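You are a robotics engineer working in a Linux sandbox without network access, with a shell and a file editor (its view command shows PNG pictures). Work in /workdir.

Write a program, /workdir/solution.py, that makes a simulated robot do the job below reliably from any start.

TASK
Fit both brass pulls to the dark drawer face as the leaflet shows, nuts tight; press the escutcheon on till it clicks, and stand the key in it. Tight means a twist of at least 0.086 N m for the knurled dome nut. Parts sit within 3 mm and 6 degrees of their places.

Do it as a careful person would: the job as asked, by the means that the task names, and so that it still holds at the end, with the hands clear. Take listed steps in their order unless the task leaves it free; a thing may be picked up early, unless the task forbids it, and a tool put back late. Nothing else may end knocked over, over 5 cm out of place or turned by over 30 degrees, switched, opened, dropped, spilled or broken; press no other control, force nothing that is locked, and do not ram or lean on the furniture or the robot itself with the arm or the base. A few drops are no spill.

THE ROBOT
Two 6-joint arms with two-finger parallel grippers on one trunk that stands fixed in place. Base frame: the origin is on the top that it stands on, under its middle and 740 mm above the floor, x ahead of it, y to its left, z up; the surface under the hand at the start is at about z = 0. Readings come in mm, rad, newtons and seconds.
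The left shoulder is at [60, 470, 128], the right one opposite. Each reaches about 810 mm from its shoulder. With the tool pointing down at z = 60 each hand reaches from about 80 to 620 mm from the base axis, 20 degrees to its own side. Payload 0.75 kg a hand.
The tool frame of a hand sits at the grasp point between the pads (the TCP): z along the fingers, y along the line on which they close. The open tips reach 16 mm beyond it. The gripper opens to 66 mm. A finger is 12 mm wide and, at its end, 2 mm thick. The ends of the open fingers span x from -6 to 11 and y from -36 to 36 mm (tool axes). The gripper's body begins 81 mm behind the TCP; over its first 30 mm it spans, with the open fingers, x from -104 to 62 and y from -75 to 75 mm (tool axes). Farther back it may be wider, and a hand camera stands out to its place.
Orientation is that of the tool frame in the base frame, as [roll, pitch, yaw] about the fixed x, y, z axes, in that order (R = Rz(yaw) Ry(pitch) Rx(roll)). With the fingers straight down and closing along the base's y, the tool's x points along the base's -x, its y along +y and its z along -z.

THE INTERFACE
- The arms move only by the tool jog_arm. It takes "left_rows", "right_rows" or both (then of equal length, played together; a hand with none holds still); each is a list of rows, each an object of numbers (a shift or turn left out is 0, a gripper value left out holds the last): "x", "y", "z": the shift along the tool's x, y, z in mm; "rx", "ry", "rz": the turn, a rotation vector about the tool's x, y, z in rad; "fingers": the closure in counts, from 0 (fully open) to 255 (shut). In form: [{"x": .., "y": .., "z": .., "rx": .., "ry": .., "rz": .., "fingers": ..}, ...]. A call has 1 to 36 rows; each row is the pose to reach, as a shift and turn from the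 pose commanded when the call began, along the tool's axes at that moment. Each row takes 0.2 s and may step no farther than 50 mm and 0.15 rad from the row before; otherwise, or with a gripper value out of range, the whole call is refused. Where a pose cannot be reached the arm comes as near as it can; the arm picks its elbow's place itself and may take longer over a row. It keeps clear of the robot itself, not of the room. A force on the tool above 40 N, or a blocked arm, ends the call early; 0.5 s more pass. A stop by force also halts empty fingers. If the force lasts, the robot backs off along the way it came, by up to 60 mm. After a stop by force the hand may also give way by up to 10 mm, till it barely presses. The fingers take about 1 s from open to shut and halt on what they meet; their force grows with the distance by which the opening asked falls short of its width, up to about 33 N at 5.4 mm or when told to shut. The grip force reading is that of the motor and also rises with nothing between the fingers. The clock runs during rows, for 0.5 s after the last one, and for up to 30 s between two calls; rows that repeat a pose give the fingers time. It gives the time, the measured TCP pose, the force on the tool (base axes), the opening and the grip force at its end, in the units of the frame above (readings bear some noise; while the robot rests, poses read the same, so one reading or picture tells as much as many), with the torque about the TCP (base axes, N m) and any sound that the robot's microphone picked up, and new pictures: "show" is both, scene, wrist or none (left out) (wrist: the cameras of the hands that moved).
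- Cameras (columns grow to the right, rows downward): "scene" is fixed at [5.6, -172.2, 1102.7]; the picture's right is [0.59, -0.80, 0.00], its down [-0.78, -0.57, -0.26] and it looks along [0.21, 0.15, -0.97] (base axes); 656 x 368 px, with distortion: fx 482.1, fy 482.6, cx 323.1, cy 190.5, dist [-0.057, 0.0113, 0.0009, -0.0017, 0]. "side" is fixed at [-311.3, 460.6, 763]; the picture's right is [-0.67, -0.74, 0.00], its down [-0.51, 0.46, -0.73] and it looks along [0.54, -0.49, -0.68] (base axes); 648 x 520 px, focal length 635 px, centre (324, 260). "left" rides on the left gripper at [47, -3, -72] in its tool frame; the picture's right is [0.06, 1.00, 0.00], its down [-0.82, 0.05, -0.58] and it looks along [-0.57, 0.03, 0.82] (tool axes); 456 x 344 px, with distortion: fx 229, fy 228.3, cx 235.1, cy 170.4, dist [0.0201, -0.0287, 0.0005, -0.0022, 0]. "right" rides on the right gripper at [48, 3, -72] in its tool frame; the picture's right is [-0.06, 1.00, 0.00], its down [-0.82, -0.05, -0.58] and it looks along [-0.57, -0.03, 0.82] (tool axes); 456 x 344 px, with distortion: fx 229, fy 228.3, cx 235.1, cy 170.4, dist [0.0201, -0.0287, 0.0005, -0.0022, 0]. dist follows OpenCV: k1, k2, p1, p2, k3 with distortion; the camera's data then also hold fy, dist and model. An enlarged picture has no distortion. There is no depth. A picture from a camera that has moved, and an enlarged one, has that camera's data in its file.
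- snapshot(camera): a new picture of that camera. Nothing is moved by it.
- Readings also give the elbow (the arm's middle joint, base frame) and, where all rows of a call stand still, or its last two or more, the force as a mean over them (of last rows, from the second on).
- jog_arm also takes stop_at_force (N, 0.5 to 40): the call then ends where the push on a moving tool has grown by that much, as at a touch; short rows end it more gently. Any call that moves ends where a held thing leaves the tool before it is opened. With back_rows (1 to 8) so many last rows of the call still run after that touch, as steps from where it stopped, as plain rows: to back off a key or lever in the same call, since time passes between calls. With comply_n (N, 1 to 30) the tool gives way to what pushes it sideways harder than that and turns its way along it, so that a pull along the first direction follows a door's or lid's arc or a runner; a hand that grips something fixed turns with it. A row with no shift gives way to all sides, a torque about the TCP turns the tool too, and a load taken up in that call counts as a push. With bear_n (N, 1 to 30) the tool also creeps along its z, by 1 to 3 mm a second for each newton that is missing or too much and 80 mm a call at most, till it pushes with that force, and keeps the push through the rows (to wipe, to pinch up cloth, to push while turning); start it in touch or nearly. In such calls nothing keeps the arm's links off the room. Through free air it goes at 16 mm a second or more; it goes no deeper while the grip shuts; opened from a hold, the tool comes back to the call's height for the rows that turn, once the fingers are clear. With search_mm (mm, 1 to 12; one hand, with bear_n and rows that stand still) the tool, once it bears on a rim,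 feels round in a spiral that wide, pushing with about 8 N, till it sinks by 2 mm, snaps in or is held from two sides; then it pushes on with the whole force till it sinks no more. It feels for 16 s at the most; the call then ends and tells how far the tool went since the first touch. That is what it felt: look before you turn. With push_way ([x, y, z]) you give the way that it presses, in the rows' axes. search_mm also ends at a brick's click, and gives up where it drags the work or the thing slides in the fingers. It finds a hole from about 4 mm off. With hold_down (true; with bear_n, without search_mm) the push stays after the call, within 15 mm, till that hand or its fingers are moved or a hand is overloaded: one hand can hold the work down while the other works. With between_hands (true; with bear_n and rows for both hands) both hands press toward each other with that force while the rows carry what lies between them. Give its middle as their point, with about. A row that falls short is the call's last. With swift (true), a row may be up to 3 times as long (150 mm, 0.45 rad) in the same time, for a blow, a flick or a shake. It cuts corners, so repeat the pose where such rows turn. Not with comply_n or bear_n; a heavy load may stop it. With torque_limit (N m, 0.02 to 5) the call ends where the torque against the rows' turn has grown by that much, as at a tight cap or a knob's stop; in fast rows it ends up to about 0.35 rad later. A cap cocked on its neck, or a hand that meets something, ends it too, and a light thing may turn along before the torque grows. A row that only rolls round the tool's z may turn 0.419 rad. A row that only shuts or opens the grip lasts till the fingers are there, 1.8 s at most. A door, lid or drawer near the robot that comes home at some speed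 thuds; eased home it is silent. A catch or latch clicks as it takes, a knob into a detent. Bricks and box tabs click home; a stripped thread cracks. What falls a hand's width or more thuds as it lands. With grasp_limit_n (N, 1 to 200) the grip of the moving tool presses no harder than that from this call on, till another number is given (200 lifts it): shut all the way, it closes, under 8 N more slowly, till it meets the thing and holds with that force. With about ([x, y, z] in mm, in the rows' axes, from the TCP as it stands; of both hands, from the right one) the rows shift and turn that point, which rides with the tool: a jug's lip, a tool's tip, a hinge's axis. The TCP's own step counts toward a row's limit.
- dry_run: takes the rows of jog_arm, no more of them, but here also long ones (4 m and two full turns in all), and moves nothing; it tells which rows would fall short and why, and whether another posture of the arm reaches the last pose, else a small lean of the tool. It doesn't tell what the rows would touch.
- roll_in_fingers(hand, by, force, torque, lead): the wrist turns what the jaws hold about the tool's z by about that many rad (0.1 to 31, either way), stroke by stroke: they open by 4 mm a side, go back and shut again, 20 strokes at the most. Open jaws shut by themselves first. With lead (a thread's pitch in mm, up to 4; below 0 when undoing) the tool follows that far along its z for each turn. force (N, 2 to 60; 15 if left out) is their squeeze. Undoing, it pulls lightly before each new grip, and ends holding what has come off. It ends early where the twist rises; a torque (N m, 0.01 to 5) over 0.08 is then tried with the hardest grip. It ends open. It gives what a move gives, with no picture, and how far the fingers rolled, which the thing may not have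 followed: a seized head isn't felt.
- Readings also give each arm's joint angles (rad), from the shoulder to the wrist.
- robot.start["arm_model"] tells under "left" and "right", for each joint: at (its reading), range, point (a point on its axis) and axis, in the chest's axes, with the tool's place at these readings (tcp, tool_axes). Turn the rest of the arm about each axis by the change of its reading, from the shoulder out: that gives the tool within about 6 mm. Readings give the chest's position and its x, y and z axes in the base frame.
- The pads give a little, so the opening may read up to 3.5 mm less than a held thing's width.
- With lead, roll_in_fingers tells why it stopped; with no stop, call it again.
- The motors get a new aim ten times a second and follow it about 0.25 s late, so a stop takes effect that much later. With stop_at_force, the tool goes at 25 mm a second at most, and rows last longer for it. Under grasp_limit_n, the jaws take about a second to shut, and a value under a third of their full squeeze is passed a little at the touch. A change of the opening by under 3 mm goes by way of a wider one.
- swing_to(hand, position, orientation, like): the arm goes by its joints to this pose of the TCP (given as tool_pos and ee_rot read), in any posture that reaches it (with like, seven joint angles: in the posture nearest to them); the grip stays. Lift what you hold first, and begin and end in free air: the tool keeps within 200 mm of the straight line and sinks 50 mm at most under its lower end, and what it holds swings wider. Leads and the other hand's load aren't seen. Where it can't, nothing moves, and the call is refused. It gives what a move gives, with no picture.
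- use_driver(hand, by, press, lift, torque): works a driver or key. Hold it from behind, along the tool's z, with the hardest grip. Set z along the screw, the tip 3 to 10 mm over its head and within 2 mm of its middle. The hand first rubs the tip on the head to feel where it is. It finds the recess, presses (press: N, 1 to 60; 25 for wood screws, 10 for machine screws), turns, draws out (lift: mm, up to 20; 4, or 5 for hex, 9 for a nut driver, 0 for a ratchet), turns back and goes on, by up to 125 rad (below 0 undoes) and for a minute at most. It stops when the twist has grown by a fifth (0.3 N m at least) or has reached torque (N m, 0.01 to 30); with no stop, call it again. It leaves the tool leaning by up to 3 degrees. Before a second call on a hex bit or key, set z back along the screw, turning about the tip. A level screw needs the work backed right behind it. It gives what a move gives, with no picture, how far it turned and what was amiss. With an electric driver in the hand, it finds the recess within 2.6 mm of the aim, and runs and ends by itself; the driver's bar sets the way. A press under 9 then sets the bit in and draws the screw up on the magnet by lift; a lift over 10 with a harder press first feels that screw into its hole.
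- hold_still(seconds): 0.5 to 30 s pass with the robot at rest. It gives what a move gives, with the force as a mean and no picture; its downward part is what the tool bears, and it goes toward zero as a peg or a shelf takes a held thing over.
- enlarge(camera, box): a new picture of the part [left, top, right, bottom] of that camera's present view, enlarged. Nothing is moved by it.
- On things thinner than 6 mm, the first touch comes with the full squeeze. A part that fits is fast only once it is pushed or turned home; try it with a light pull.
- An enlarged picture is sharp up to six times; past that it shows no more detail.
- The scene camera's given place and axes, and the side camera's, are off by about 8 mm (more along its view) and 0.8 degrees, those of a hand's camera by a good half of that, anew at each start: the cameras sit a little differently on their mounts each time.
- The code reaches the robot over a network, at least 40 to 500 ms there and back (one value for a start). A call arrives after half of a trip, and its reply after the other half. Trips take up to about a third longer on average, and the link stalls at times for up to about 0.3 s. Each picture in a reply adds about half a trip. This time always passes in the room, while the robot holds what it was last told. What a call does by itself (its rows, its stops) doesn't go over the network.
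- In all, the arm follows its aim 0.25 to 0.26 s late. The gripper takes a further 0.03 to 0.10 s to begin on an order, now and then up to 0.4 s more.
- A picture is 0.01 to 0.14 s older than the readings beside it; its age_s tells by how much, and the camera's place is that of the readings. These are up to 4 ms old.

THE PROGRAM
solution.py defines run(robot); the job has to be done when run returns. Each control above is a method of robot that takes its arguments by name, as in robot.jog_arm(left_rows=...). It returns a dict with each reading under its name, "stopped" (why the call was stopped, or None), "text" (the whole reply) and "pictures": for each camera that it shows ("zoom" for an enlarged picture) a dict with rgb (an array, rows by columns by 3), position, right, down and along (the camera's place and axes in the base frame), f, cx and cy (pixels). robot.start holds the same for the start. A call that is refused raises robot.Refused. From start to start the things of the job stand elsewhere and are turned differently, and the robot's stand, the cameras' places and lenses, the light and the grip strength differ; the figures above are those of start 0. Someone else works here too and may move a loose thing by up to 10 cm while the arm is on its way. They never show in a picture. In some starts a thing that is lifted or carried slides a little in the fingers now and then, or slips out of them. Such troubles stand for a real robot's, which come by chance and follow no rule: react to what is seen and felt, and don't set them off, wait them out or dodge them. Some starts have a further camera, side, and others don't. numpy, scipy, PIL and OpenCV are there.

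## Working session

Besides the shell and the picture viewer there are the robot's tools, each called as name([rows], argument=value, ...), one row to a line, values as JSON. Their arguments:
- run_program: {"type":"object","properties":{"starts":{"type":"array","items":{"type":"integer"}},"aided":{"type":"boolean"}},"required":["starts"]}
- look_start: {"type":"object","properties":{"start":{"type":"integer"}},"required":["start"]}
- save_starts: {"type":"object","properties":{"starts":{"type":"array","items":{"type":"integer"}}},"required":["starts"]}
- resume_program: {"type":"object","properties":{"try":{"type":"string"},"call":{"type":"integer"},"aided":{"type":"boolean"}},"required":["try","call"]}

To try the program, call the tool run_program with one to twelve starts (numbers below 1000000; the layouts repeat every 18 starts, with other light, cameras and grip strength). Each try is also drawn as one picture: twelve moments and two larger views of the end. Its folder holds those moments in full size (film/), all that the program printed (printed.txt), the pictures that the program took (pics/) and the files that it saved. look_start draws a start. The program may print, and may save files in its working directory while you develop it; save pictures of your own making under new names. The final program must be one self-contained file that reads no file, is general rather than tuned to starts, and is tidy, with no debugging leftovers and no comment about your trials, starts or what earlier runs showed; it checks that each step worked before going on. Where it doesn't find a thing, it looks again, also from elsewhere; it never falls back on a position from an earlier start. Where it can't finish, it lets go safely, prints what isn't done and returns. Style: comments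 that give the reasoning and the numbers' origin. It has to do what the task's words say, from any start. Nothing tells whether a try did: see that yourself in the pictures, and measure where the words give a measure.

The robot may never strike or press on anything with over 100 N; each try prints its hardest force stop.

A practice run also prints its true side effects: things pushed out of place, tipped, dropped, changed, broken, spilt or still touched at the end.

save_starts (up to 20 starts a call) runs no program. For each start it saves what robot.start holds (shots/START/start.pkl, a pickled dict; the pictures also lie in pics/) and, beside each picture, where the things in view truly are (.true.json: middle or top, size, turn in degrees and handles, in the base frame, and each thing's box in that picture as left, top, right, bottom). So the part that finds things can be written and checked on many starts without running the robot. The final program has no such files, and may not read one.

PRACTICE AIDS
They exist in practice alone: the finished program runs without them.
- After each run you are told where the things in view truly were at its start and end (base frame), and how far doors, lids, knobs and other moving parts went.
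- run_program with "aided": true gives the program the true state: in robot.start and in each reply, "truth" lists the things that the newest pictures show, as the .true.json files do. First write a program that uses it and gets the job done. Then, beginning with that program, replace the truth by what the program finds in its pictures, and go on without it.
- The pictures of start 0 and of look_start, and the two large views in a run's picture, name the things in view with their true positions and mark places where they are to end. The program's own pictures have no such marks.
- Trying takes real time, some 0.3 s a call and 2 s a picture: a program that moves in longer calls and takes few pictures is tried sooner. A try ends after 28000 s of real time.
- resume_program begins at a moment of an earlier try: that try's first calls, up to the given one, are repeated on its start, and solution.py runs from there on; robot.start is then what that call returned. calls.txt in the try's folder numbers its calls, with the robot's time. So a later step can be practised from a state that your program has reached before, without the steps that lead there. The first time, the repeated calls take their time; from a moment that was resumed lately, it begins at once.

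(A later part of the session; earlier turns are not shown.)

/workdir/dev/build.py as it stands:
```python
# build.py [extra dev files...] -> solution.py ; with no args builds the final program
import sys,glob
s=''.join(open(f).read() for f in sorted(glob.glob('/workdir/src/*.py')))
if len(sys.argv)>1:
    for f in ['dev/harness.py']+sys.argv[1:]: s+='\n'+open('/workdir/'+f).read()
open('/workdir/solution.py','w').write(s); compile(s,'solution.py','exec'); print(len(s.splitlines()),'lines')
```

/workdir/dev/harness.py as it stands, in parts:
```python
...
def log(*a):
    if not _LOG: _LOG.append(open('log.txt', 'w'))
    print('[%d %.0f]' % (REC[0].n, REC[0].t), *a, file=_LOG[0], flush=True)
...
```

run_program(starts=[0,1,2,3,4,5,6,7], aided=true)

```text
start 0: the program ran to its end; ended at 381 s after 230 calls; force stops 0; side effects: none; picture: runs/031_start0/film.png
truly, at the start (base frame, mm): brass backplate middle [264.0, 273.0, 22.0], turned -91.0 degrees; brass bail middle [182.0, 193.0, 3.0], turned 118.0 degrees; brass backplate middle [344.0, 230.0, 22.0], turned -106.0 degrees; brass bail middle [193.0, 348.0, 3.0], turned 79.0 degrees; brass pivot collar middle [232.0, -111.0, 6.0], turned 123.0 degrees; brass pivot collar middle [338.0, -319.0, 15.0], turned -172.0 degrees; brass pivot collar middle [433.0, -373.0, 6.0], turned 175.0 degrees; brass pivot collar middle [321.0, -469.0, 15.0], turned -122.0 degrees; steel drawer key middle [363.0, -456.0, 41.0], turned -90.0 degrees; knurled dome nut middle [379.0, -87.0, 7.0], turned -153.0 degrees; knurled dome nut middle [181.0, -108.0, 7.0], turned -96.0 degrees; knurled dome nut middle [119.0, -166.0, 7.0], turned 129.0 degrees; knurled dome nut middle [197.0, -527.0, 7.0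], turned -42.0 degrees; brass escutcheon middle [289.0, -384.0, 10.0], turned -112.0 degrees; brasses leaflet middle [553.0, -115.0, 133.0], turned -87.0 degrees; work gloves middle [598.0, 349.0, 13.0], turned -70.0 degrees
truly, at the end (base frame, mm): brass backplate middle [264.0, 273.0, 22.0], turned -91.0 degrees; brass bail middle [182.0, 193.0, 3.0], turned 118.0 degrees; brass backplate middle [344.0, 230.0, 22.0], turned -106.0 degrees; brass bail middle [193.0, 348.0, 3.0], turned 79.0 degrees; brass pivot collar middle [232.0, -111.0, 6.0], turned 123.0 degrees; brass pivot collar middle [338.0, -319.0, 15.0], turned -172.0 degrees; brass pivot collar middle [433.0, -373.0, 6.0], turned 175.0 degrees; brass pivot collar middle [321.0, -469.0, 15.0], turned -122.0 degrees; steel drawer key middle [363.0, -456.0, 41.0], turned -90.0 degrees; knurled dome nut middle [379.0, -87.0, 7.0], turned -153.0 degrees; knurled dome nut middle [181.0, -108.0, 7.0], turned -96.0 degrees; knurled dome nut middle [119.0, -166.0, 7.0], turned 129.0 degrees; knurled dome nut middle [197.0, -527.0, 7.0], turned -42.0 degrees; brass escutcheon middle [329.0, -100.0, 37.0], turned -90.0 degrees; work gloves middle [598.0, 349.0, 13.0], turned -70.0 degrees; magnifying glass middle [630.0, -560.0, 9.0], turned -115.0 degrees
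Trying again, as the escutcheon does not click, and so is taken to lie face down.
Not done: backplate, 2 of 2.
Not done: bail, 2 of 2.
Not done: collar, 4 of 4.
Not done: nut, 4 of 4.
Not done: key, 1 of 1.

start 1: the program ran to its end; ended at 459 s after 273 calls; force stops 0; side effects: none; picture: runs/031_start1/film.png
truly, at the start (base frame, mm): brass backplate middle [277.0, 423.0, 22.0], turned -89.0 degrees; brass bail middle [369.0, 302.0, 11.0], turned 160.0 degrees; brass backplate middle [371.0, 423.0, 22.0], turned -94.0 degrees; brass bail middle [183.0, 288.0, 3.0], turned -179.0 degrees; brass pivot collar middle [408.0, 133.0, 6.0], turned 157.0 degrees; brass pivot collar middle [138.0, 42.0, 6.0], turned 154.0 degrees; brass pivot collar middle [72.0, -275.0, 6.0], turned -138.0 degrees; brass pivot collar middle [434.0, -300.0, 6.0], turned -156.0 degrees; steel drawer key middle [363.0, -256.0, 41.0], turned -90.0 degrees; knurled dome nut middle [207.0, 132.0, 7.0], turned -111.0 degrees; knurled dome nut middle [336.0, -221.0, 16.0], turned 121.0 degrees; knurled dome nut middle [242.0, 160.0, 7.0], turned 17.0 degrees; knurled dome nut middle [277.0, -242.0, 16.0], turned 47.0 degrees; brass escutcheon middle [356.0, -161.0, 20.0], turned -96.0 degrees; brasses leaflet middle [569.0, 110.0, 133.0], turned -93.0 degrees
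truly, at the end (base frame, mm): brass backplate middle [277.0, 423.0, 22.0], turned -89.0 degrees; brass bail middle [369.0, 302.0, 11.0], turned 160.0 degrees; brass backplate middle [371.0, 423.0, 22.0], turned -94.0 degrees; brass bail middle [183.0, 288.0, 3.0], turned -179.0 degrees; brass pivot collar middle [408.0, 133.0, 6.0], turned 157.0 degrees; brass pivot collar middle [138.0, 42.0, 6.0], turned 154.0 degrees; brass pivot collar middle [72.0, -275.0, 6.0], turned -138.0 degrees; brass pivot collar middle [434.0, -300.0, 6.0], turned -156.0 degrees; steel drawer key middle [363.0, -256.0, 41.0], turned -90.0 degrees; knurled dome nut middle [207.0, 132.0, 7.0], turned -111.0 degrees; knurled dome nut middle [336.0, -221.0, 16.0], turned 121.0 degrees; knurled dome nut middle [242.0, 160.0, 7.0], turned 17.0 degrees; knurled dome nut middle [277.0, -242.0, 16.0], turned 47.0 degrees; brass escutcheon middle [328.0, 100.0, 37.0], turned -90.0 degrees; work gloves middle [598.0, 549.0, 13.0], turned -70.0 degrees; magnifying glass middle [630.0, -360.0, 9.0], turned -115.0 degrees
Trying again, as the escutcheon does not click, and so is taken to lie face down.
Not done: backplate, 2 of 2.
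Not done: bail, 2 of 2.
Not done: collar, 4 of 4.
Not done: nut, 4 of 4.
Not done: key, 1 of 1.

start 2: the program ran to its end; ended at 555 s after 261 calls; force stops 0; side effects: none; picture: runs/031_start2/film.png
truly, at the start (base frame, mm): brass backplate middle [233.0, 416.0, 22.0], turned -80.0 degrees; brass bail middle [125.0, 94.0, 3.0], turned 9.0 degrees; brass backplate middle [307.0, 435.0, 22.0], turned -90.0 degrees; brass bail middle [347.0, 310.0, 12.0], turned 52.0 degrees; brass pivot collar middle [419.0, -211.0, 6.0], turned 101.0 degrees; brass pivot collar middle [335.0, -129.0, 6.0], turned 9.0 degrees; brass pivot collar middle [75.0, -294.0, 6.0], turned -102.0 degrees; brass pivot collar middle [130.0, -46.0, 6.0], turned -76.0 degrees; steel drawer key middle [313.0, -306.0, 41.0], turned -90.0 degrees; knurled dome nut middle [126.0, -175.0, 7.0], turned 151.0 degrees; knurled dome nut middle [248.0, -196.0, 16.0], turned -83.0 degrees; knurled dome nut middle [335.0, -389.0, 7.0], turned -23.0 degrees; knurled dome nut middle [193.0, 45.0, 7.0], turned 168.0 degrees; brass escutcheon middle [311.0, -214.0, 20.0], turned -87.0 degrees; brasses leaflet middle [473.0, 32.0, 133.0], turned -86.0 degrees; work gloves middle [548.0, 499.0, 13.0], turned -70.0 degrees
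truly, at the end (base frame, mm): brass backplate middle [233.0, 416.0, 22.0], turned -80.0 degrees; brass bail middle [125.0, 94.0, 3.0], turned 9.0 degrees; brass backplate middle [307.0, 435.0, 22.0], turned -90.0 degrees; brass bail middle [347.0, 310.0, 12.0], turned 52.0 degrees; brass pivot collar middle [419.0, -211.0, 6.0], turned 101.0 degrees; brass pivot collar middle [335.0, -129.0, 6.0], turned 9.0 degrees; brass pivot collar middle [75.0, -294.0, 6.0], turned -102.0 degrees; brass pivot collar middle [130.0, -46.0, 6.0], turned -76.0 degrees; steel drawer key middle [313.0, -306.0, 41.0], turned -90.0 degrees; knurled dome nut middle [126.0, -175.0, 7.0], turned 151.0 degrees; knurled dome nut middle [248.0, -196.0, 16.0], turned -83.0 degrees; knurled dome nut middle [335.0, -389.0, 7.0], turned -23.0 degrees; knurled dome nut middle [193.0, 45.0, 7.0], turned 168.0 degrees; brass escutcheon middle [279.0, 50.0, 37.0], turned -90.0 degrees; work gloves middle [548.0, 499.0, 13.0], turned -70.0 degrees; magnifying glass middle [580.0, -410.0, 9.0], turned -115.0 degrees
Trying again, as the escutcheon does not click, and so is taken to lie face down.
Not done: backplate, 2 of 2.
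Not done: bail, 2 of 2.
Not done: collar, 4 of 4.
Not done: nut, 4 of 4.
Not done: key, 1 of 1.

start 3: the program ran to its end; ended at 475 s after 273 calls; force stops 0; side effects: none; picture: runs/031_start3/film.png
truly, at the start (base frame, mm): brass backplate middle [285.0, 384.0, 21.0], turned -94.0 degrees; brass bail middle [172.0, 221.0, 3.0], turned -171.0 degrees; brass backplate middle [357.0, 385.0, 22.0], turned -90.0 degrees; brass bail middle [437.0, 331.0, 9.0], turned 83.0 degrees; brass pivot collar middle [293.0, -256.0, 15.0], turned 135.0 degrees; brass pivot collar middle [176.0, -355.0, 6.0], turned -133.0 degrees; brass pivot collar middle [209.0, -219.0, 8.0], turned -97.0 degrees; brass pivot collar middle [204.0, -381.0, 8.0], turned 94.0 degrees; steel drawer key middle [363.0, -356.0, 41.0], turned -90.0 degrees; knurled dome nut middle [491.0, -426.0, 7.0], turned -85.0 degrees; knurled dome nut middle [396.0, -41.0, 7.0], turned 86.0 degrees; knurled dome nut middle [117.0, -53.0, 7.0], turned -169.0 degrees; knurled dome nut middle [195.0, -170.0, 7.0], turned 71.0 degrees; brass escutcheon middle [364.0, -283.0, 19.0], turned -83.0 degrees; brasses leaflet middle [556.0, -53.0, 133.0], turned -91.0 degrees; magnifying glass middle [630.0, -460.0, 9.0], turned -115.0 degrees
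truly, at the end (base frame, mm): brass backplate middle [285.0, 384.0, 21.0], turned -94.0 degrees; brass bail middle [172.0, 221.0, 3.0], turned -171.0 degrees; brass backplate middle [357.0, 385.0, 22.0], turned -90.0 degrees; brass bail middle [437.0, 331.0, 9.0], turned 83.0 degrees; brass pivot collar middle [293.0, -256.0, 15.0], turned 135.0 degrees; brass pivot collar middle [176.0, -355.0, 6.0], turned -133.0 degrees; brass pivot collar middle [209.0, -219.0, 8.0], turned -97.0 degrees; brass pivot collar middle [204.0, -381.0, 8.0], turned 94.0 degrees; steel drawer key middle [363.0, -356.0, 41.0], turned -90.0 degrees; knurled dome nut middle [491.0, -426.0, 7.0], turned -85.0 degrees; knurled dome nut middle [396.0, -41.0, 7.0], turned 86.0 degrees; knurled dome nut middle [117.0, -53.0, 7.0], turned -169.0 degrees; knurled dome nut middle [195.0, -170.0, 7.0], turned 71.0 degrees; brass escutcheon middle [329.0, 0.0, 37.0], turned -90.0 degrees; work gloves middle [598.0, 449.0, 13.0], turned -70.0 degrees; magnifying glass middle [630.0, -460.0, 9.0], turned -115.0 degrees
Trying again, as the escutcheon does not click, and so is taken to lie face down.
Not done: backplate, 2 of 2.
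Not done: bail, 2 of 2.
Not done: collar, 4 of 4.
Not done: nut, 4 of 4.
Not done: key, 1 of 1.

start 4: the program ran to its end; ended at 470 s after 258 calls; force stops 0; side effects: none; picture: runs/031_start4/film.png
truly, at the start (base frame, mm): brass backplate middle [272.0, 385.0, 22.0], turned -90.0 degrees; brass bail middle [353.0, 222.0, 18.0], turned 126.0 degrees; brass backplate middle [347.0, 365.0, 22.0], turned -83.0 degrees; brass bail middle [176.0, 335.0, 3.0], turned -17.0 degrees; brass pivot collar middle [141.0, -58.0, 6.0], turned 47.0 degrees; brass pivot collar middle [178.0, -342.0, 6.0], turned 42.0 degrees; brass pivot collar middle [91.0, -92.0, 6.0], turned -157.0 degrees; brass pivot collar middle [184.0, -260.0, 6.0], turned 39.0 degrees; steel drawer key middle [363.0, -356.0, 41.0], turned -90.0 degrees; knurled dome nut middle [384.0, 77.0, 7.0], turned 140.0 degrees; knurled dome nut middle [475.0, -216.0, 7.0], turned 20.0 degrees; knurled dome nut middle [294.0, -351.0, 16.0], turned -23.0 degrees; knurled dome nut middle [110.0, -271.0, 7.0], turned -1.0 degrees; brass escutcheon middle [311.0, -265.0, 10.0], turned -94.0 degrees; work gloves middle [598.0, 449.0, 13.0], turned -70.0 degrees; brasses leaflet middle [535.0, 40.0, 133.0], turned -97.0 degrees
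truly, at the end (base frame, mm): brass backplate middle [272.0, 385.0, 22.0], turned -90.0 degrees; brass bail middle [353.0, 222.0, 18.0], turned 126.0 degrees; brass backplate middle [347.0, 365.0, 22.0], turned -83.0 degrees; brass bail middle [176.0, 335.0, 3.0], turned -17.0 degrees; brass pivot collar middle [141.0, -58.0, 6.0], turned 47.0 degrees; brass pivot collar middle [178.0, -342.0, 6.0], turned 42.0 degrees; brass pivot collar middle [91.0, -92.0, 6.0], turned -157.0 degrees; brass pivot collar middle [184.0, -260.0, 6.0], turned 39.0 degrees; steel drawer key middle [363.0, -356.0, 41.0], turned -90.0 degrees; knurled dome nut middle [384.0, 77.0, 7.0], turned 140.0 degrees; knurled dome nut middle [475.0, -216.0, 7.0], turned 20.0 degrees; knurled dome nut middle [294.0, -351.0, 16.0], turned -23.0 degrees; knurled dome nut middle [110.0, -271.0, 7.0], turned -1.0 degrees; brass escutcheon middle [328.0, 0.0, 37.0], turned -90.0 degrees; work gloves middle [598.0, 449.0, 13.0], turned -70.0 degrees; magnifying glass middle [630.0, -460.0, 9.0], turned -115.0 degrees
Trying again, as the escutcheon does not click, and so is taken to lie face down.
Not done: backplate, 2 of 2.
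Not done: bail, 2 of 2.
Not done: collar, 4 of 4.
Not done: nut, 4 of 4.
Not done: key, 1 of 1.

start 5: the program ran to its end; ended at 327 s after 214 calls; force stops 0; side effects: none; picture: runs/031_start5/film.png
truly, at the start (base frame, mm): brass backplate middle [222.0, 371.0, 22.0], turned -99.0 degrees; brass bail middle [147.0, 175.0, 3.0], turned -165.0 degrees; brass backplate middle [326.0, 370.0, 19.0], turned -84.0 degrees; brass bail middle [330.0, 234.0, 17.0], turned -78.0 degrees; brass pivot collar middle [213.0, -253.0, 15.0], turned -92.0 degrees; brass pivot collar middle [195.0, -476.0, 6.0], turned -75.0 degrees; brass pivot collar middle [236.0, -357.0, 15.0], turned -12.0 degrees; brass pivot collar middle [341.0, -97.0, 6.0], turned 13.0 degrees; steel drawer key middle [313.0, -356.0, 41.0], turned -90.0 degrees; knurled dome nut middle [334.0, -53.0, 7.0], turned 119.0 degrees; knurled dome nut middle [192.0, -20.0, 7.0], turned -122.0 degrees; knurled dome nut middle [348.0, -190.0, 7.0], turned -30.0 degrees; knurled dome nut middle [147.0, -196.0, 7.0], turned 162.0 degrees; brass escutcheon middle [311.0, -252.0, 20.0], turned -80.0 degrees; brasses leaflet middle [496.0, -2.0, 133.0], turned -96.0 degrees
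truly, at the end (base frame, mm): brass backplate middle [271.0, -106.0, 39.0], turned -90.0 degrees; brass bail middle [147.0, 175.0, 3.0], turned -165.0 degrees; brass backplate middle [271.0, 104.0, 39.0], turned -90.0 degrees; brass bail middle [330.0, 234.0, 17.0], turned -78.0 degrees; brass pivot collar middle [213.0, -253.0, 15.0], turned -92.0 degrees; brass pivot collar middle [195.0, -476.0, 6.0], turned -75.0 degrees; brass pivot collar middle [236.0, -357.0, 15.0], turned -12.0 degrees; brass pivot collar middle [341.0, -97.0, 6.0], turned 13.0 degrees; steel drawer key middle [313.0, -356.0, 41.0], turned -90.0 degrees; knurled dome nut middle [334.0, -53.0, 7.0], turned 119.0 degrees; knurled dome nut middle [192.0, -20.0, 7.0], turned -122.0 degrees; knurled dome nut middle [348.0, -190.0, 7.0], turned -30.0 degrees; knurled dome nut middle [147.0, -196.0, 7.0], turned 162.0 degrees; brass escutcheon middle [311.0, -252.0, 20.0], turned -80.0 degrees; work gloves middle [548.0, 449.0, 13.0], turned -70.0 degrees; magnifying glass middle [580.0, -460.0, 9.0], turned -115.0 degrees
Not done: bail, 2 of 2.
Not done: collar, 4 of 4.
Not done: nut, 4 of 4.
Not done: escutcheon, 1 of 1.
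Not done: key, 1 of 1.
Not done: the escutcheon has not clicked.

start 6: the program ran to its end; ended at 610 s after 358 calls; force stops 0; side effects: none; picture: runs/031_start6/film.png
truly, at the start (base frame, mm): brass backplate middle [275.0, 436.0, 22.0], turned -95.0 degrees; brass bail middle [361.0, 308.0, 22.0], turned 23.0 degrees; brass backplate middle [357.0, 435.0, 22.0], turned -90.0 degrees; brass bail middle [188.0, 298.0, 3.0], turned -104.0 degrees; brass pivot collar middle [163.0, -267.0, 6.0], turned 21.0 degrees; brass pivot collar middle [479.0, -243.0, 6.0], turned -33.0 degrees; brass pivot collar middle [208.0, -98.0, 6.0], turned -67.0 degrees; brass pivot collar middle [435.0, -323.0, 6.0], turned 17.0 degrees; steel drawer key middle [363.0, -306.0, 41.0], turned -90.0 degrees; knurled dome nut middle [258.0, -216.0, 16.0], turned -56.0 degrees; knurled dome nut middle [122.0, -146.0, 7.0], turned -180.0 degrees; knurled dome nut middle [195.0, -210.0, 7.0], turned -2.0 degrees; knurled dome nut middle [208.0, -171.0, 7.0], turned -100.0 degrees; brass escutcheon middle [309.0, -231.0, 10.0], turned -71.0 degrees; brasses leaflet middle [504.0, 27.0, 133.0], turned -91.0 degrees
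truly, at the end (base frame, mm): brass backplate middle [321.0, -55.0, 39.0], turned -90.0 degrees; brass bail middle [364.0, 320.0, 12.0], turned 21.0 degrees; brass backplate middle [322.0, 154.0, 39.0], turned -90.0 degrees; brass bail middle [188.0, 298.0, 3.0], turned -104.0 degrees; brass pivot collar middle [163.0, -267.0, 6.0], turned 21.0 degrees; brass pivot collar middle [479.0, -243.0, 6.0], turned -33.0 degrees; brass pivot collar middle [208.0, -98.0, 6.0], turned -67.0 degrees; brass pivot collar middle [435.0, -323.0, 6.0], turned 17.0 degrees; steel drawer key middle [363.0, -306.0, 41.0], turned -90.0 degrees; knurled dome nut middle [258.0, -216.0, 16.0], turned -56.0 degrees; knurled dome nut middle [122.0, -146.0, 7.0], turned -180.0 degrees; knurled dome nut middle [195.0, -210.0, 7.0], turned -2.0 degrees; knurled dome nut middle [208.0, -171.0, 7.0], turned -100.0 degrees; brass escutcheon middle [309.0, -231.0, 10.0], turned -71.0 degrees; work gloves middle [598.0, 499.0, 13.0], turned -70.0 degrees; magnifying glass middle [630.0, -410.0, 9.0], turned -115.0 degrees
Trying again, as the left arm stopped: stopped in row 9 (left hand): the held thing left the tool; the commanded pose is now the measured one.
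Trying again, as the left arm stopped: stopped in row 11 (left hand): the held thing left the tool; the commanded pose is now the measured one.
Not done: bail, 2 of 2.
Not done: collar, 4 of 4.
Not done: nut, 4 of 4.
Not done: escutcheon, 1 of 1.
Not done: key, 1 of 1.
Not done: the escutcheon has not clicked.

start 7: the program ran to its end; ended at 466 s after 256 calls; force stops 0; side effects: none; picture: runs/031_start7/film.png
truly, at the start (base frame, mm): brass backplate middle [272.0, 285.0, 22.0], turned -90.0 degrees; brass bail middle [168.0, 32.0, 3.0], turned 64.0 degrees; brass backplate middle [369.0, 271.0, 21.0], turned -85.0 degrees; brass bail middle [190.0, 286.0, 7.0], turned -6.0 degrees; brass pivot collar middle [391.0, -99.0, 6.0], turned 159.0 degrees; brass pivot collar middle [213.0, -170.0, 6.0], turned -93.0 degrees; brass pivot collar middle [294.0, -368.0, 15.0], turned -99.0 degrees; brass pivot collar middle [315.0, -428.0, 15.0], turned 178.0 degrees; steel drawer key middle [363.0, -456.0, 41.0], turned -90.0 degrees; knurled dome nut middle [37.0, -330.0, 7.0], turned 2.0 degrees; knurled dome nut middle [195.0, -277.0, 7.0], turned -77.0 degrees; knurled dome nut middle [541.0, -407.0, 7.0], turned 40.0 degrees; knurled dome nut middle [475.0, -457.0, 7.0], turned 104.0 degrees; brass escutcheon middle [362.0, -350.0, 20.0], turned -95.0 degrees; brasses leaflet middle [563.0, -97.0, 133.0], turned -83.0 degrees
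truly, at the end (base frame, mm): brass backplate middle [322.0, 4.0, 39.0], turned -90.0 degrees; brass bail middle [168.0, 32.0, 3.0], turned 64.0 degrees; brass backplate middle [320.0, -206.0, 39.0], turned -90.0 degrees; brass bail middle [190.0, 286.0, 7.0], turned -6.0 degrees; brass pivot collar middle [391.0, -99.0, 6.0], turned 159.0 degrees; brass pivot collar middle [213.0, -170.0, 6.0], turned -93.0 degrees; brass pivot collar middle [294.0, -368.0, 15.0], turned -99.0 degrees; brass pivot collar middle [315.0, -428.0, 15.0], turned 178.0 degrees; steel drawer key middle [363.0, -456.0, 41.0], turned -90.0 degrees; knurled dome nut middle [37.0, -330.0, 7.0], turned 2.0 degrees; knurled dome nut middle [195.0, -277.0, 7.0], turned -77.0 degrees; knurled dome nut middle [541.0, -407.0, 7.0], turned 40.0 degrees; knurled dome nut middle [475.0, -457.0, 7.0], turned 104.0 degrees; brass escutcheon middle [362.0, -350.0, 20.0], turned -95.0 degrees; work gloves middle [598.0, 349.0, 13.0], turned -70.0 degrees; magnifying glass middle [630.0, -560.0, 9.0], turned -115.0 degrees
Trying again, as the backplate is not where it was seen.
Not done: bail, 2 of 2.
Not done: collar, 4 of 4.
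Not done: nut, 4 of 4.
Not done: escutcheon, 1 of 1.
Not done: key, 1 of 1.
Not done: the escutcheon has not clicked.
```

```bash
cd /workdir; for s in 0 2 5 6 7; do echo == $s; grep -E "PICK|PUT|TRUTH|TROUBLE|DONE|FLIPPED|heard|PRESS" runs/031_start$s/log.txt | cut -c1-190 | head -40; done
```

```text
== 0
[98 144]    TRUTH brass escutcheon [289.0, -384.0, 10.0] -112.0 0
[103 149]    TRUTH brass escutcheon [289.0, -384.0, 10.0] -112.0 0
[103 149]    TRUTH brass escutcheon [289.0, -384.0, 10.0] -112.0 0
[103 149]  PICK escutcheon right [ 293.4 -381.7   11.6] y68 t178 tool t13 q5 -2.0
[115 172]  PUT escutcheon right [179.3  18.7  80.7] y-30 t68 tool t97
[122 192] FLIPPED
[128 206]    TRUTH brass escutcheon [169.0, 1.0, 1.0] 149.0 180
[128 206]  PICK escutcheon right [169.1   0.9   0.2] y-30 t2 tool t2 q5 1.9
[148 241]  PRESS
[158 260]  PRESS
[168 275]  PRESS
[178 290] TROUBLE the escutcheon does not click, and so is taken to lie face down
[180 292]  PICK escutcheon right [329.5 -97.3  37.6] y91 t180 tool t36 q5 -2.4
[191 310]  PUT escutcheon right [150.3 -14.4 103.7] y156 t67 tool t77
[205 342]    TRUTH brass escutcheon [136.0, -45.0, 1.0] 155.0 0
[205 342]  PICK escutcheon right [138.2 -43.8   1.2] y156 t2 tool t2 q5 1.8
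[221 370]    !! ['heard: snap']
[227 376] DONE escutcheon t=376
== 2
[104 210]    TRUTH brass escutcheon [311.0, -214.0, 20.0] -87.0 0
[110 222]    TRUTH brass escutcheon [311.0, -214.0, 20.0] -87.0 0
[115 233]    TRUTH brass escutcheon [311.0, -214.0, 20.0] -87.0 0
[120 242]    TRUTH brass escutcheon [311.0, -214.0, 20.0] -87.0 0
[126 254]    TRUTH brass escutcheon [311.0, -214.0, 20.0] -87.0 0
[126 254]    TRUTH brass escutcheon [311.0, -214.0, 20.0] -87.0 0
[126 254]  PICK escutcheon right [ 313.9 -211.7   20.8] y93 t179 tool t27 q5 -1.5
[135 278]  PUT escutcheon right [ 497.7 -328.2   57.3] y17 t66 tool t86
[141 294] FLIPPED
[147 307]    TRUTH brass escutcheon [489.0, -346.0, 1.0] -163.0 180
[147 307]  PICK escutcheon right [ 495.  -343.5   -0.7] y17 t1 tool t1 q5 0.0
[168 352]  PRESS
[183 393]  PRESS
[193 412]  PRESS
[203 432] TROUBLE the escutcheon does not click, and so is taken to lie face down
[205 434]  PICK escutcheon left [279.   51.8  37.6] y90 t180 tool t14 q5 -1.0
[213 449]  PUT escutcheon left [ 97.6 227.6  97.4] y114 t69 tool t97
[228 483]    TRUTH brass escutcheon [71.0, 218.0, 1.0] 115.0 0
[228 483]  PICK escutcheon left [ 72.7 219.1   0.8] y115 t2 tool t2 q5 2.6
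[249 528]  PRESS
[255 542]    !! ['heard: snap']
[258 547] DONE escutcheon t=547
== 5
[107 153]    TRUTH brass backplate [222.0, 371.0, 22.0] -99.0 0
[107 153]    TRUTH brass backplate [326.0, 370.0, 19.0] -84.0 17
[113 161]    TRUTH brass backplate [222.0, 371.0, 22.0] -99.0 0
[113 161]    TRUTH brass backplate [326.0, 370.0, 19.0] -84.0 17
[113 161]    TRUTH brass backplate [222.0, 371.0, 22.0] -99.0 0
[113 161]    TRUTH brass backplate [326.0, 370.0, 19.0] -84.0 17
[113 161]  PICK backplate left [323.6 377.7  18.5] y97 t161 tool t17 q5 -1.9
[124 182]  PUT backplate left [129.4  76.2   2.1] y-30 t176 tool t-0
[135 199]    TRUTH brass backplate [222.0, 371.0, 22.0] -99.0 0
[135 199]    TRUTH brass backplate [124.0, 70.0, 3.0] 148.0 0
[135 199]  PICK backplate left [128.8  76.7  -0. ] y149 t0 tool t0 q5 2.3
[160 242] DONE backplate t=242
[160 242] FLIPPED
[165 248]    TRUTH brass backplate [222.0, 371.0, 22.0] -99.0 0
[165 248]    TRUTH brass backplate [271.0, 104.0, 39.0] -90.0 0
[167 248]  PICK backplate left [220.2 377.6  18.5] y-99 t2 tool t2 q5 1.2
[181 269]  PUT backplate left [123.   39.6   0.9] y-65 t1 tool t-0
[187 283]  PICK backplate right [122.5  41.8   0. ] y-65 t0 tool t-0 q5 -0.5
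[211 322] DONE backplate t=322
== 6
[104 168]    TRUTH brass backplate [275.0, 436.0, 22.0] -95.0 0
[104 168]    TRUTH brass backplate [357.0, 435.0, 22.0] -90.0 0
[110 177]    TRUTH brass backplate [275.0, 436.0, 22.0] -95.0 0
[110 177]    TRUTH brass backplate [357.0, 435.0, 22.0] -90.0 0
[110 177]    TRUTH brass backplate [275.0, 436.0, 22.0] -95.0 0
[110 177]    TRUTH brass backplate [357.0, 435.0, 22.0] -90.0 0
[110 177]  PICK backplate left [347.8 440.4  21.3] y91 t178 tool t29 q5 -1.0
[119 197]  PUT backplate left [194.4 129.8  45.1] y160 t66 tool t86
[127 216] FLIPPED
[134 234]    TRUTH brass backplate [275.0, 436.0, 22.0] -95.0 0
[134 234]    TRUTH brass backplate [206.0, 118.0, 3.0] -19.0 180
[134 234]  PICK backplate left [204.5 122.9   6. ] y-18 t179 tool t29 q5 1.3
[148 265]  PUT backplate left [148.1 -61.5  47.1] y-92 t66 tool t86
[149 268] TROUBLE the left arm stopped: stopped in row 9 (left hand): the held thing left the tool; the commanded pose is now the measured one
[194 337]    TRUTH brass backplate [275.0, 436.0, 22.0] -95.0 0
[194 337]    TRUTH brass backplate [201.0, 102.0, 3.0] 180.0 0
[200 347]    TRUTH brass backplate [275.0, 436.0, 22.0] -95.0 0
[200 347]    TRUTH brass backplate [201.0, 102.0, 3.0] 180.0 0
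[202 347]  PICK backplate left [265.9 439.9  19.4] y-94 t2 tool t2 q5 1.4
[214 368] TROUBLE the left arm stopped: stopped in row 11 (left hand): the held thing left the tool; the commanded pose is now the measured one
[257 436]    TRUTH brass backplate [324.0, 299.0, 20.0] -88.0 18
[257 436]    TRUTH brass backplate [201.0, 102.0, 3.0] 180.0 0
[262 443]    TRUTH brass backplate [324.0, 299.0, 20.0] -88.0 18
[262 443]    TRUTH brass backplate [201.0, 102.0, 3.0] 180.0 0
[273 458]    TRUTH brass backplate [324.0, 299.0, 20.0] -88.0 18
[273 458]    TRUTH brass backplate [201.0, 102.0, 3.0] 180.0 0
[273 458]    TRUTH brass backplate [324.0, 299.0, 20.0] -88.0 18
[273 458]    TRUTH brass backplate [201.0, 102.0, 3.0] 180.0 0
[273 458]  PICK backplate left [317.5 304.8  16.1] y-88 t16 tool t13 q5 0.6
[283 477]  PUT backplate left [194.2 -14.5   1.5] y-48 t3 tool t-0
[289 491]  PICK backplate right [195.1 -14.6   0. ] y-48 t0 tool t-0 q5 -1.0
[313 534] DONE backplate t=534
[319 543]    TRUTH brass backplate [321.0, -55.0, 39.0] -90.0 0
[319 543]    TRUTH brass backplate [201.0, 102.0, 3.0] 180.0 0
[325 554]    TRUTH brass backplate [321.0, -55.0, 39.0] -90.0 0
[325 554]    TRUTH brass backplate [201.0, 102.0, 3.0] 180.0 0
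[331 565]    TRUTH brass backplate [321.0, -55.0, 39.0] -90.0 0
[331 565]    TRUTH brass backplate [201.0, 102.0, 3.0] 180.0 0
[331 565]  PICK backplate left [198.8 107.2  -0.1] y-179 t1 tool t1 q5 1.8
[355 605] DONE backplate t=605
== 7
[98 162]    TRUTH brass backplate [272.0, 285.0, 22.0] -90.0 0
[98 162]    TRUTH brass backplate [369.0, 271.0, 21.0] -85.0 22
[103 170]    TRUTH brass backplate [272.0, 285.0, 22.0] -90.0 0
[103 170]    TRUTH brass backplate [369.0, 271.0, 21.0] -85.0 22
[109 181]    TRUTH brass backplate [272.0, 285.0, 22.0] -90.0 0
[109 181]    TRUTH brass backplate [369.0, 271.0, 21.0] -85.0 22
[114 187]    TRUTH brass backplate [272.0, 285.0, 22.0] -90.0 0
[114 187]    TRUTH brass backplate [369.0, 271.0, 21.0] -85.0 22
[114 187]    TRUTH brass backplate [272.0, 285.0, 22.0] -90.0 0
[114 187]    TRUTH brass backplate [369.0, 271.0, 21.0] -85.0 22
[114 187]  PICK backplate left [273.8 286.1  21.6] y90 t179 tool t28 q5 -1.2
[127 213]  PUT backplate left [ 105.  -111.9   48.2] y65 t65 tool t86
[134 231] FLIPPED
[141 248]    TRUTH brass backplate [102.0, -106.0, 3.0] -116.0 180
[141 248]    TRUTH brass backplate [369.0, 271.0, 21.0] -85.0 22
[141 248]  PICK backplate left [ 108.5 -106.2    6.4] y-116 t179 tool t28 q5 -2.1
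[152 274]  PUT backplate left [107.4 139.5  47.9] y-175 t65 tool t86
[165 304]    TRUTH brass backplate [109.0, 137.0, 3.0] -178.0 0
[165 304]    TRUTH brass backplate [369.0, 271.0, 21.0] -85.0 22
[165 304]  PICK backplate left [113.1 139.5   0.8] y-178 t2 tool t2 q5 1.7
[169 313] TROUBLE the backplate is not where it was seen
[178 328]    TRUTH brass backplate [110.0, 217.0, 3.0] -178.0 0
[178 328]    TRUTH brass backplate [369.0, 271.0, 21.0] -85.0 22
[178 328]  PICK backplate left [113.1 219.8   0.5] y-178 t2 tool t2 q5 1.8
[206 376] DONE backplate t=376
[211 382]    TRUTH brass backplate [322.0, 4.0, 39.0] -90.0 0
[211 382]    TRUTH brass backplate [369.0, 271.0, 21.0] -85.0 22
[211 382]  PICK backplate left [370.  271.8  19.4] y-85 t23 tool t21 q5 1.1
[223 404]  PUT backplate left [185.4 -87.7  -0. ] y-66 t4 tool t-0
[229 418]  PICK backplate right [185.1 -88.4   0. ] y-66 t0 tool t-0 q5 -0.8
[253 461] DONE backplate t=461
```

```bash
cd /workdir; for d in runs/02[3-9]_* runs/031_*; do [ -f $d/log.txt ] || continue; python - "$d" <<'E'
import sys,re
d=sys.argv[1]; kind=None; out=[]; picks=0; t0=0; ph=''
for l in open(d+'/log.txt'):
    m=re.match(r'\[(\d+) (\d+)\]\s+(PICK|PUT|MOUNT|held) ?(\w*)',l)
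    if m:
        if m[3]=='PICK': kind=m[4]; picks+=1
        if m[3]=='held': t0=int(m[2])
        ph=m[3]
    if 'TROUBLE' in l and ('left the tool' in l or 'slipped' in l or 'shifted' in l):
        out.append('%s/%s%s'%(kind[:3],ph,'*' if 'left the' in l else ''))
if out: print(d[5:],picks,*out)
E
done; ls runs | grep -E "^02[3-9]" | wc -l; for d in runs/030_*; do echo $d $(grep -c "left the tool" $d/printed.txt) $(grep -c "slipped\|shifted" $d/printed.txt); done
```

```text
024_start22 17 bai/PUT* nut/MOUNT*
024_start25 21 nut/MOUNT*
024_start29 22 nut/MOUNT* nut/MOUNT* nut/MOUNT*
024_start30 22 bai/PICK bai/PICK* nut/MOUNT* nut/MOUNT* key/MOUNT key/MOUNT key/MOUNT
024_start35 18 bai/MOUNT* nut/MOUNT* nut/MOUNT* nut/MOUNT* nut/MOUNT* nut/MOUNT* nut/MOUNT* nut/MOUNT*
025_start38 21 bai/MOUNT
025_start42 21 esc/PUT*
026_start5 2 col/PUT*
028_start52 27 bac/MOUNT* col/MOUNT esc/PICK*
028_start59 22 bac/PUT*
028_start65 23 col/MOUNT
028_start66 33 bai/PICK* bai/MOUNT* col/MOUNT
028_start77 23 bai/MOUNT* nut/PUT nut/PUT*
029_start100 19 col/MOUNT esc/MOUNT*
029_start90 30 bac/MOUNT*
029_start91 18 col/MOUNT
029_start92 21 esc/PICK*
029_start93 22 bac/PUT*
031_start6 6 bac/PUT* bac/MOUNT*
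53
runs/030_start107 0 0
runs/030_start108 1 0
runs/030_start109 2 0
runs/030_start110 0 0
runs/030_start111 0 1
runs/030_start113 3 1
runs/030_start114 3 1
runs/030_start115 0 0
runs/030_start121 3 1
runs/030_start123 1 0
runs/030_start124 0 0
```

```bash
cd /workdir; python dev/build.py dev/job.py; cp -r src v/src_032
```

```text
2762 lines
```

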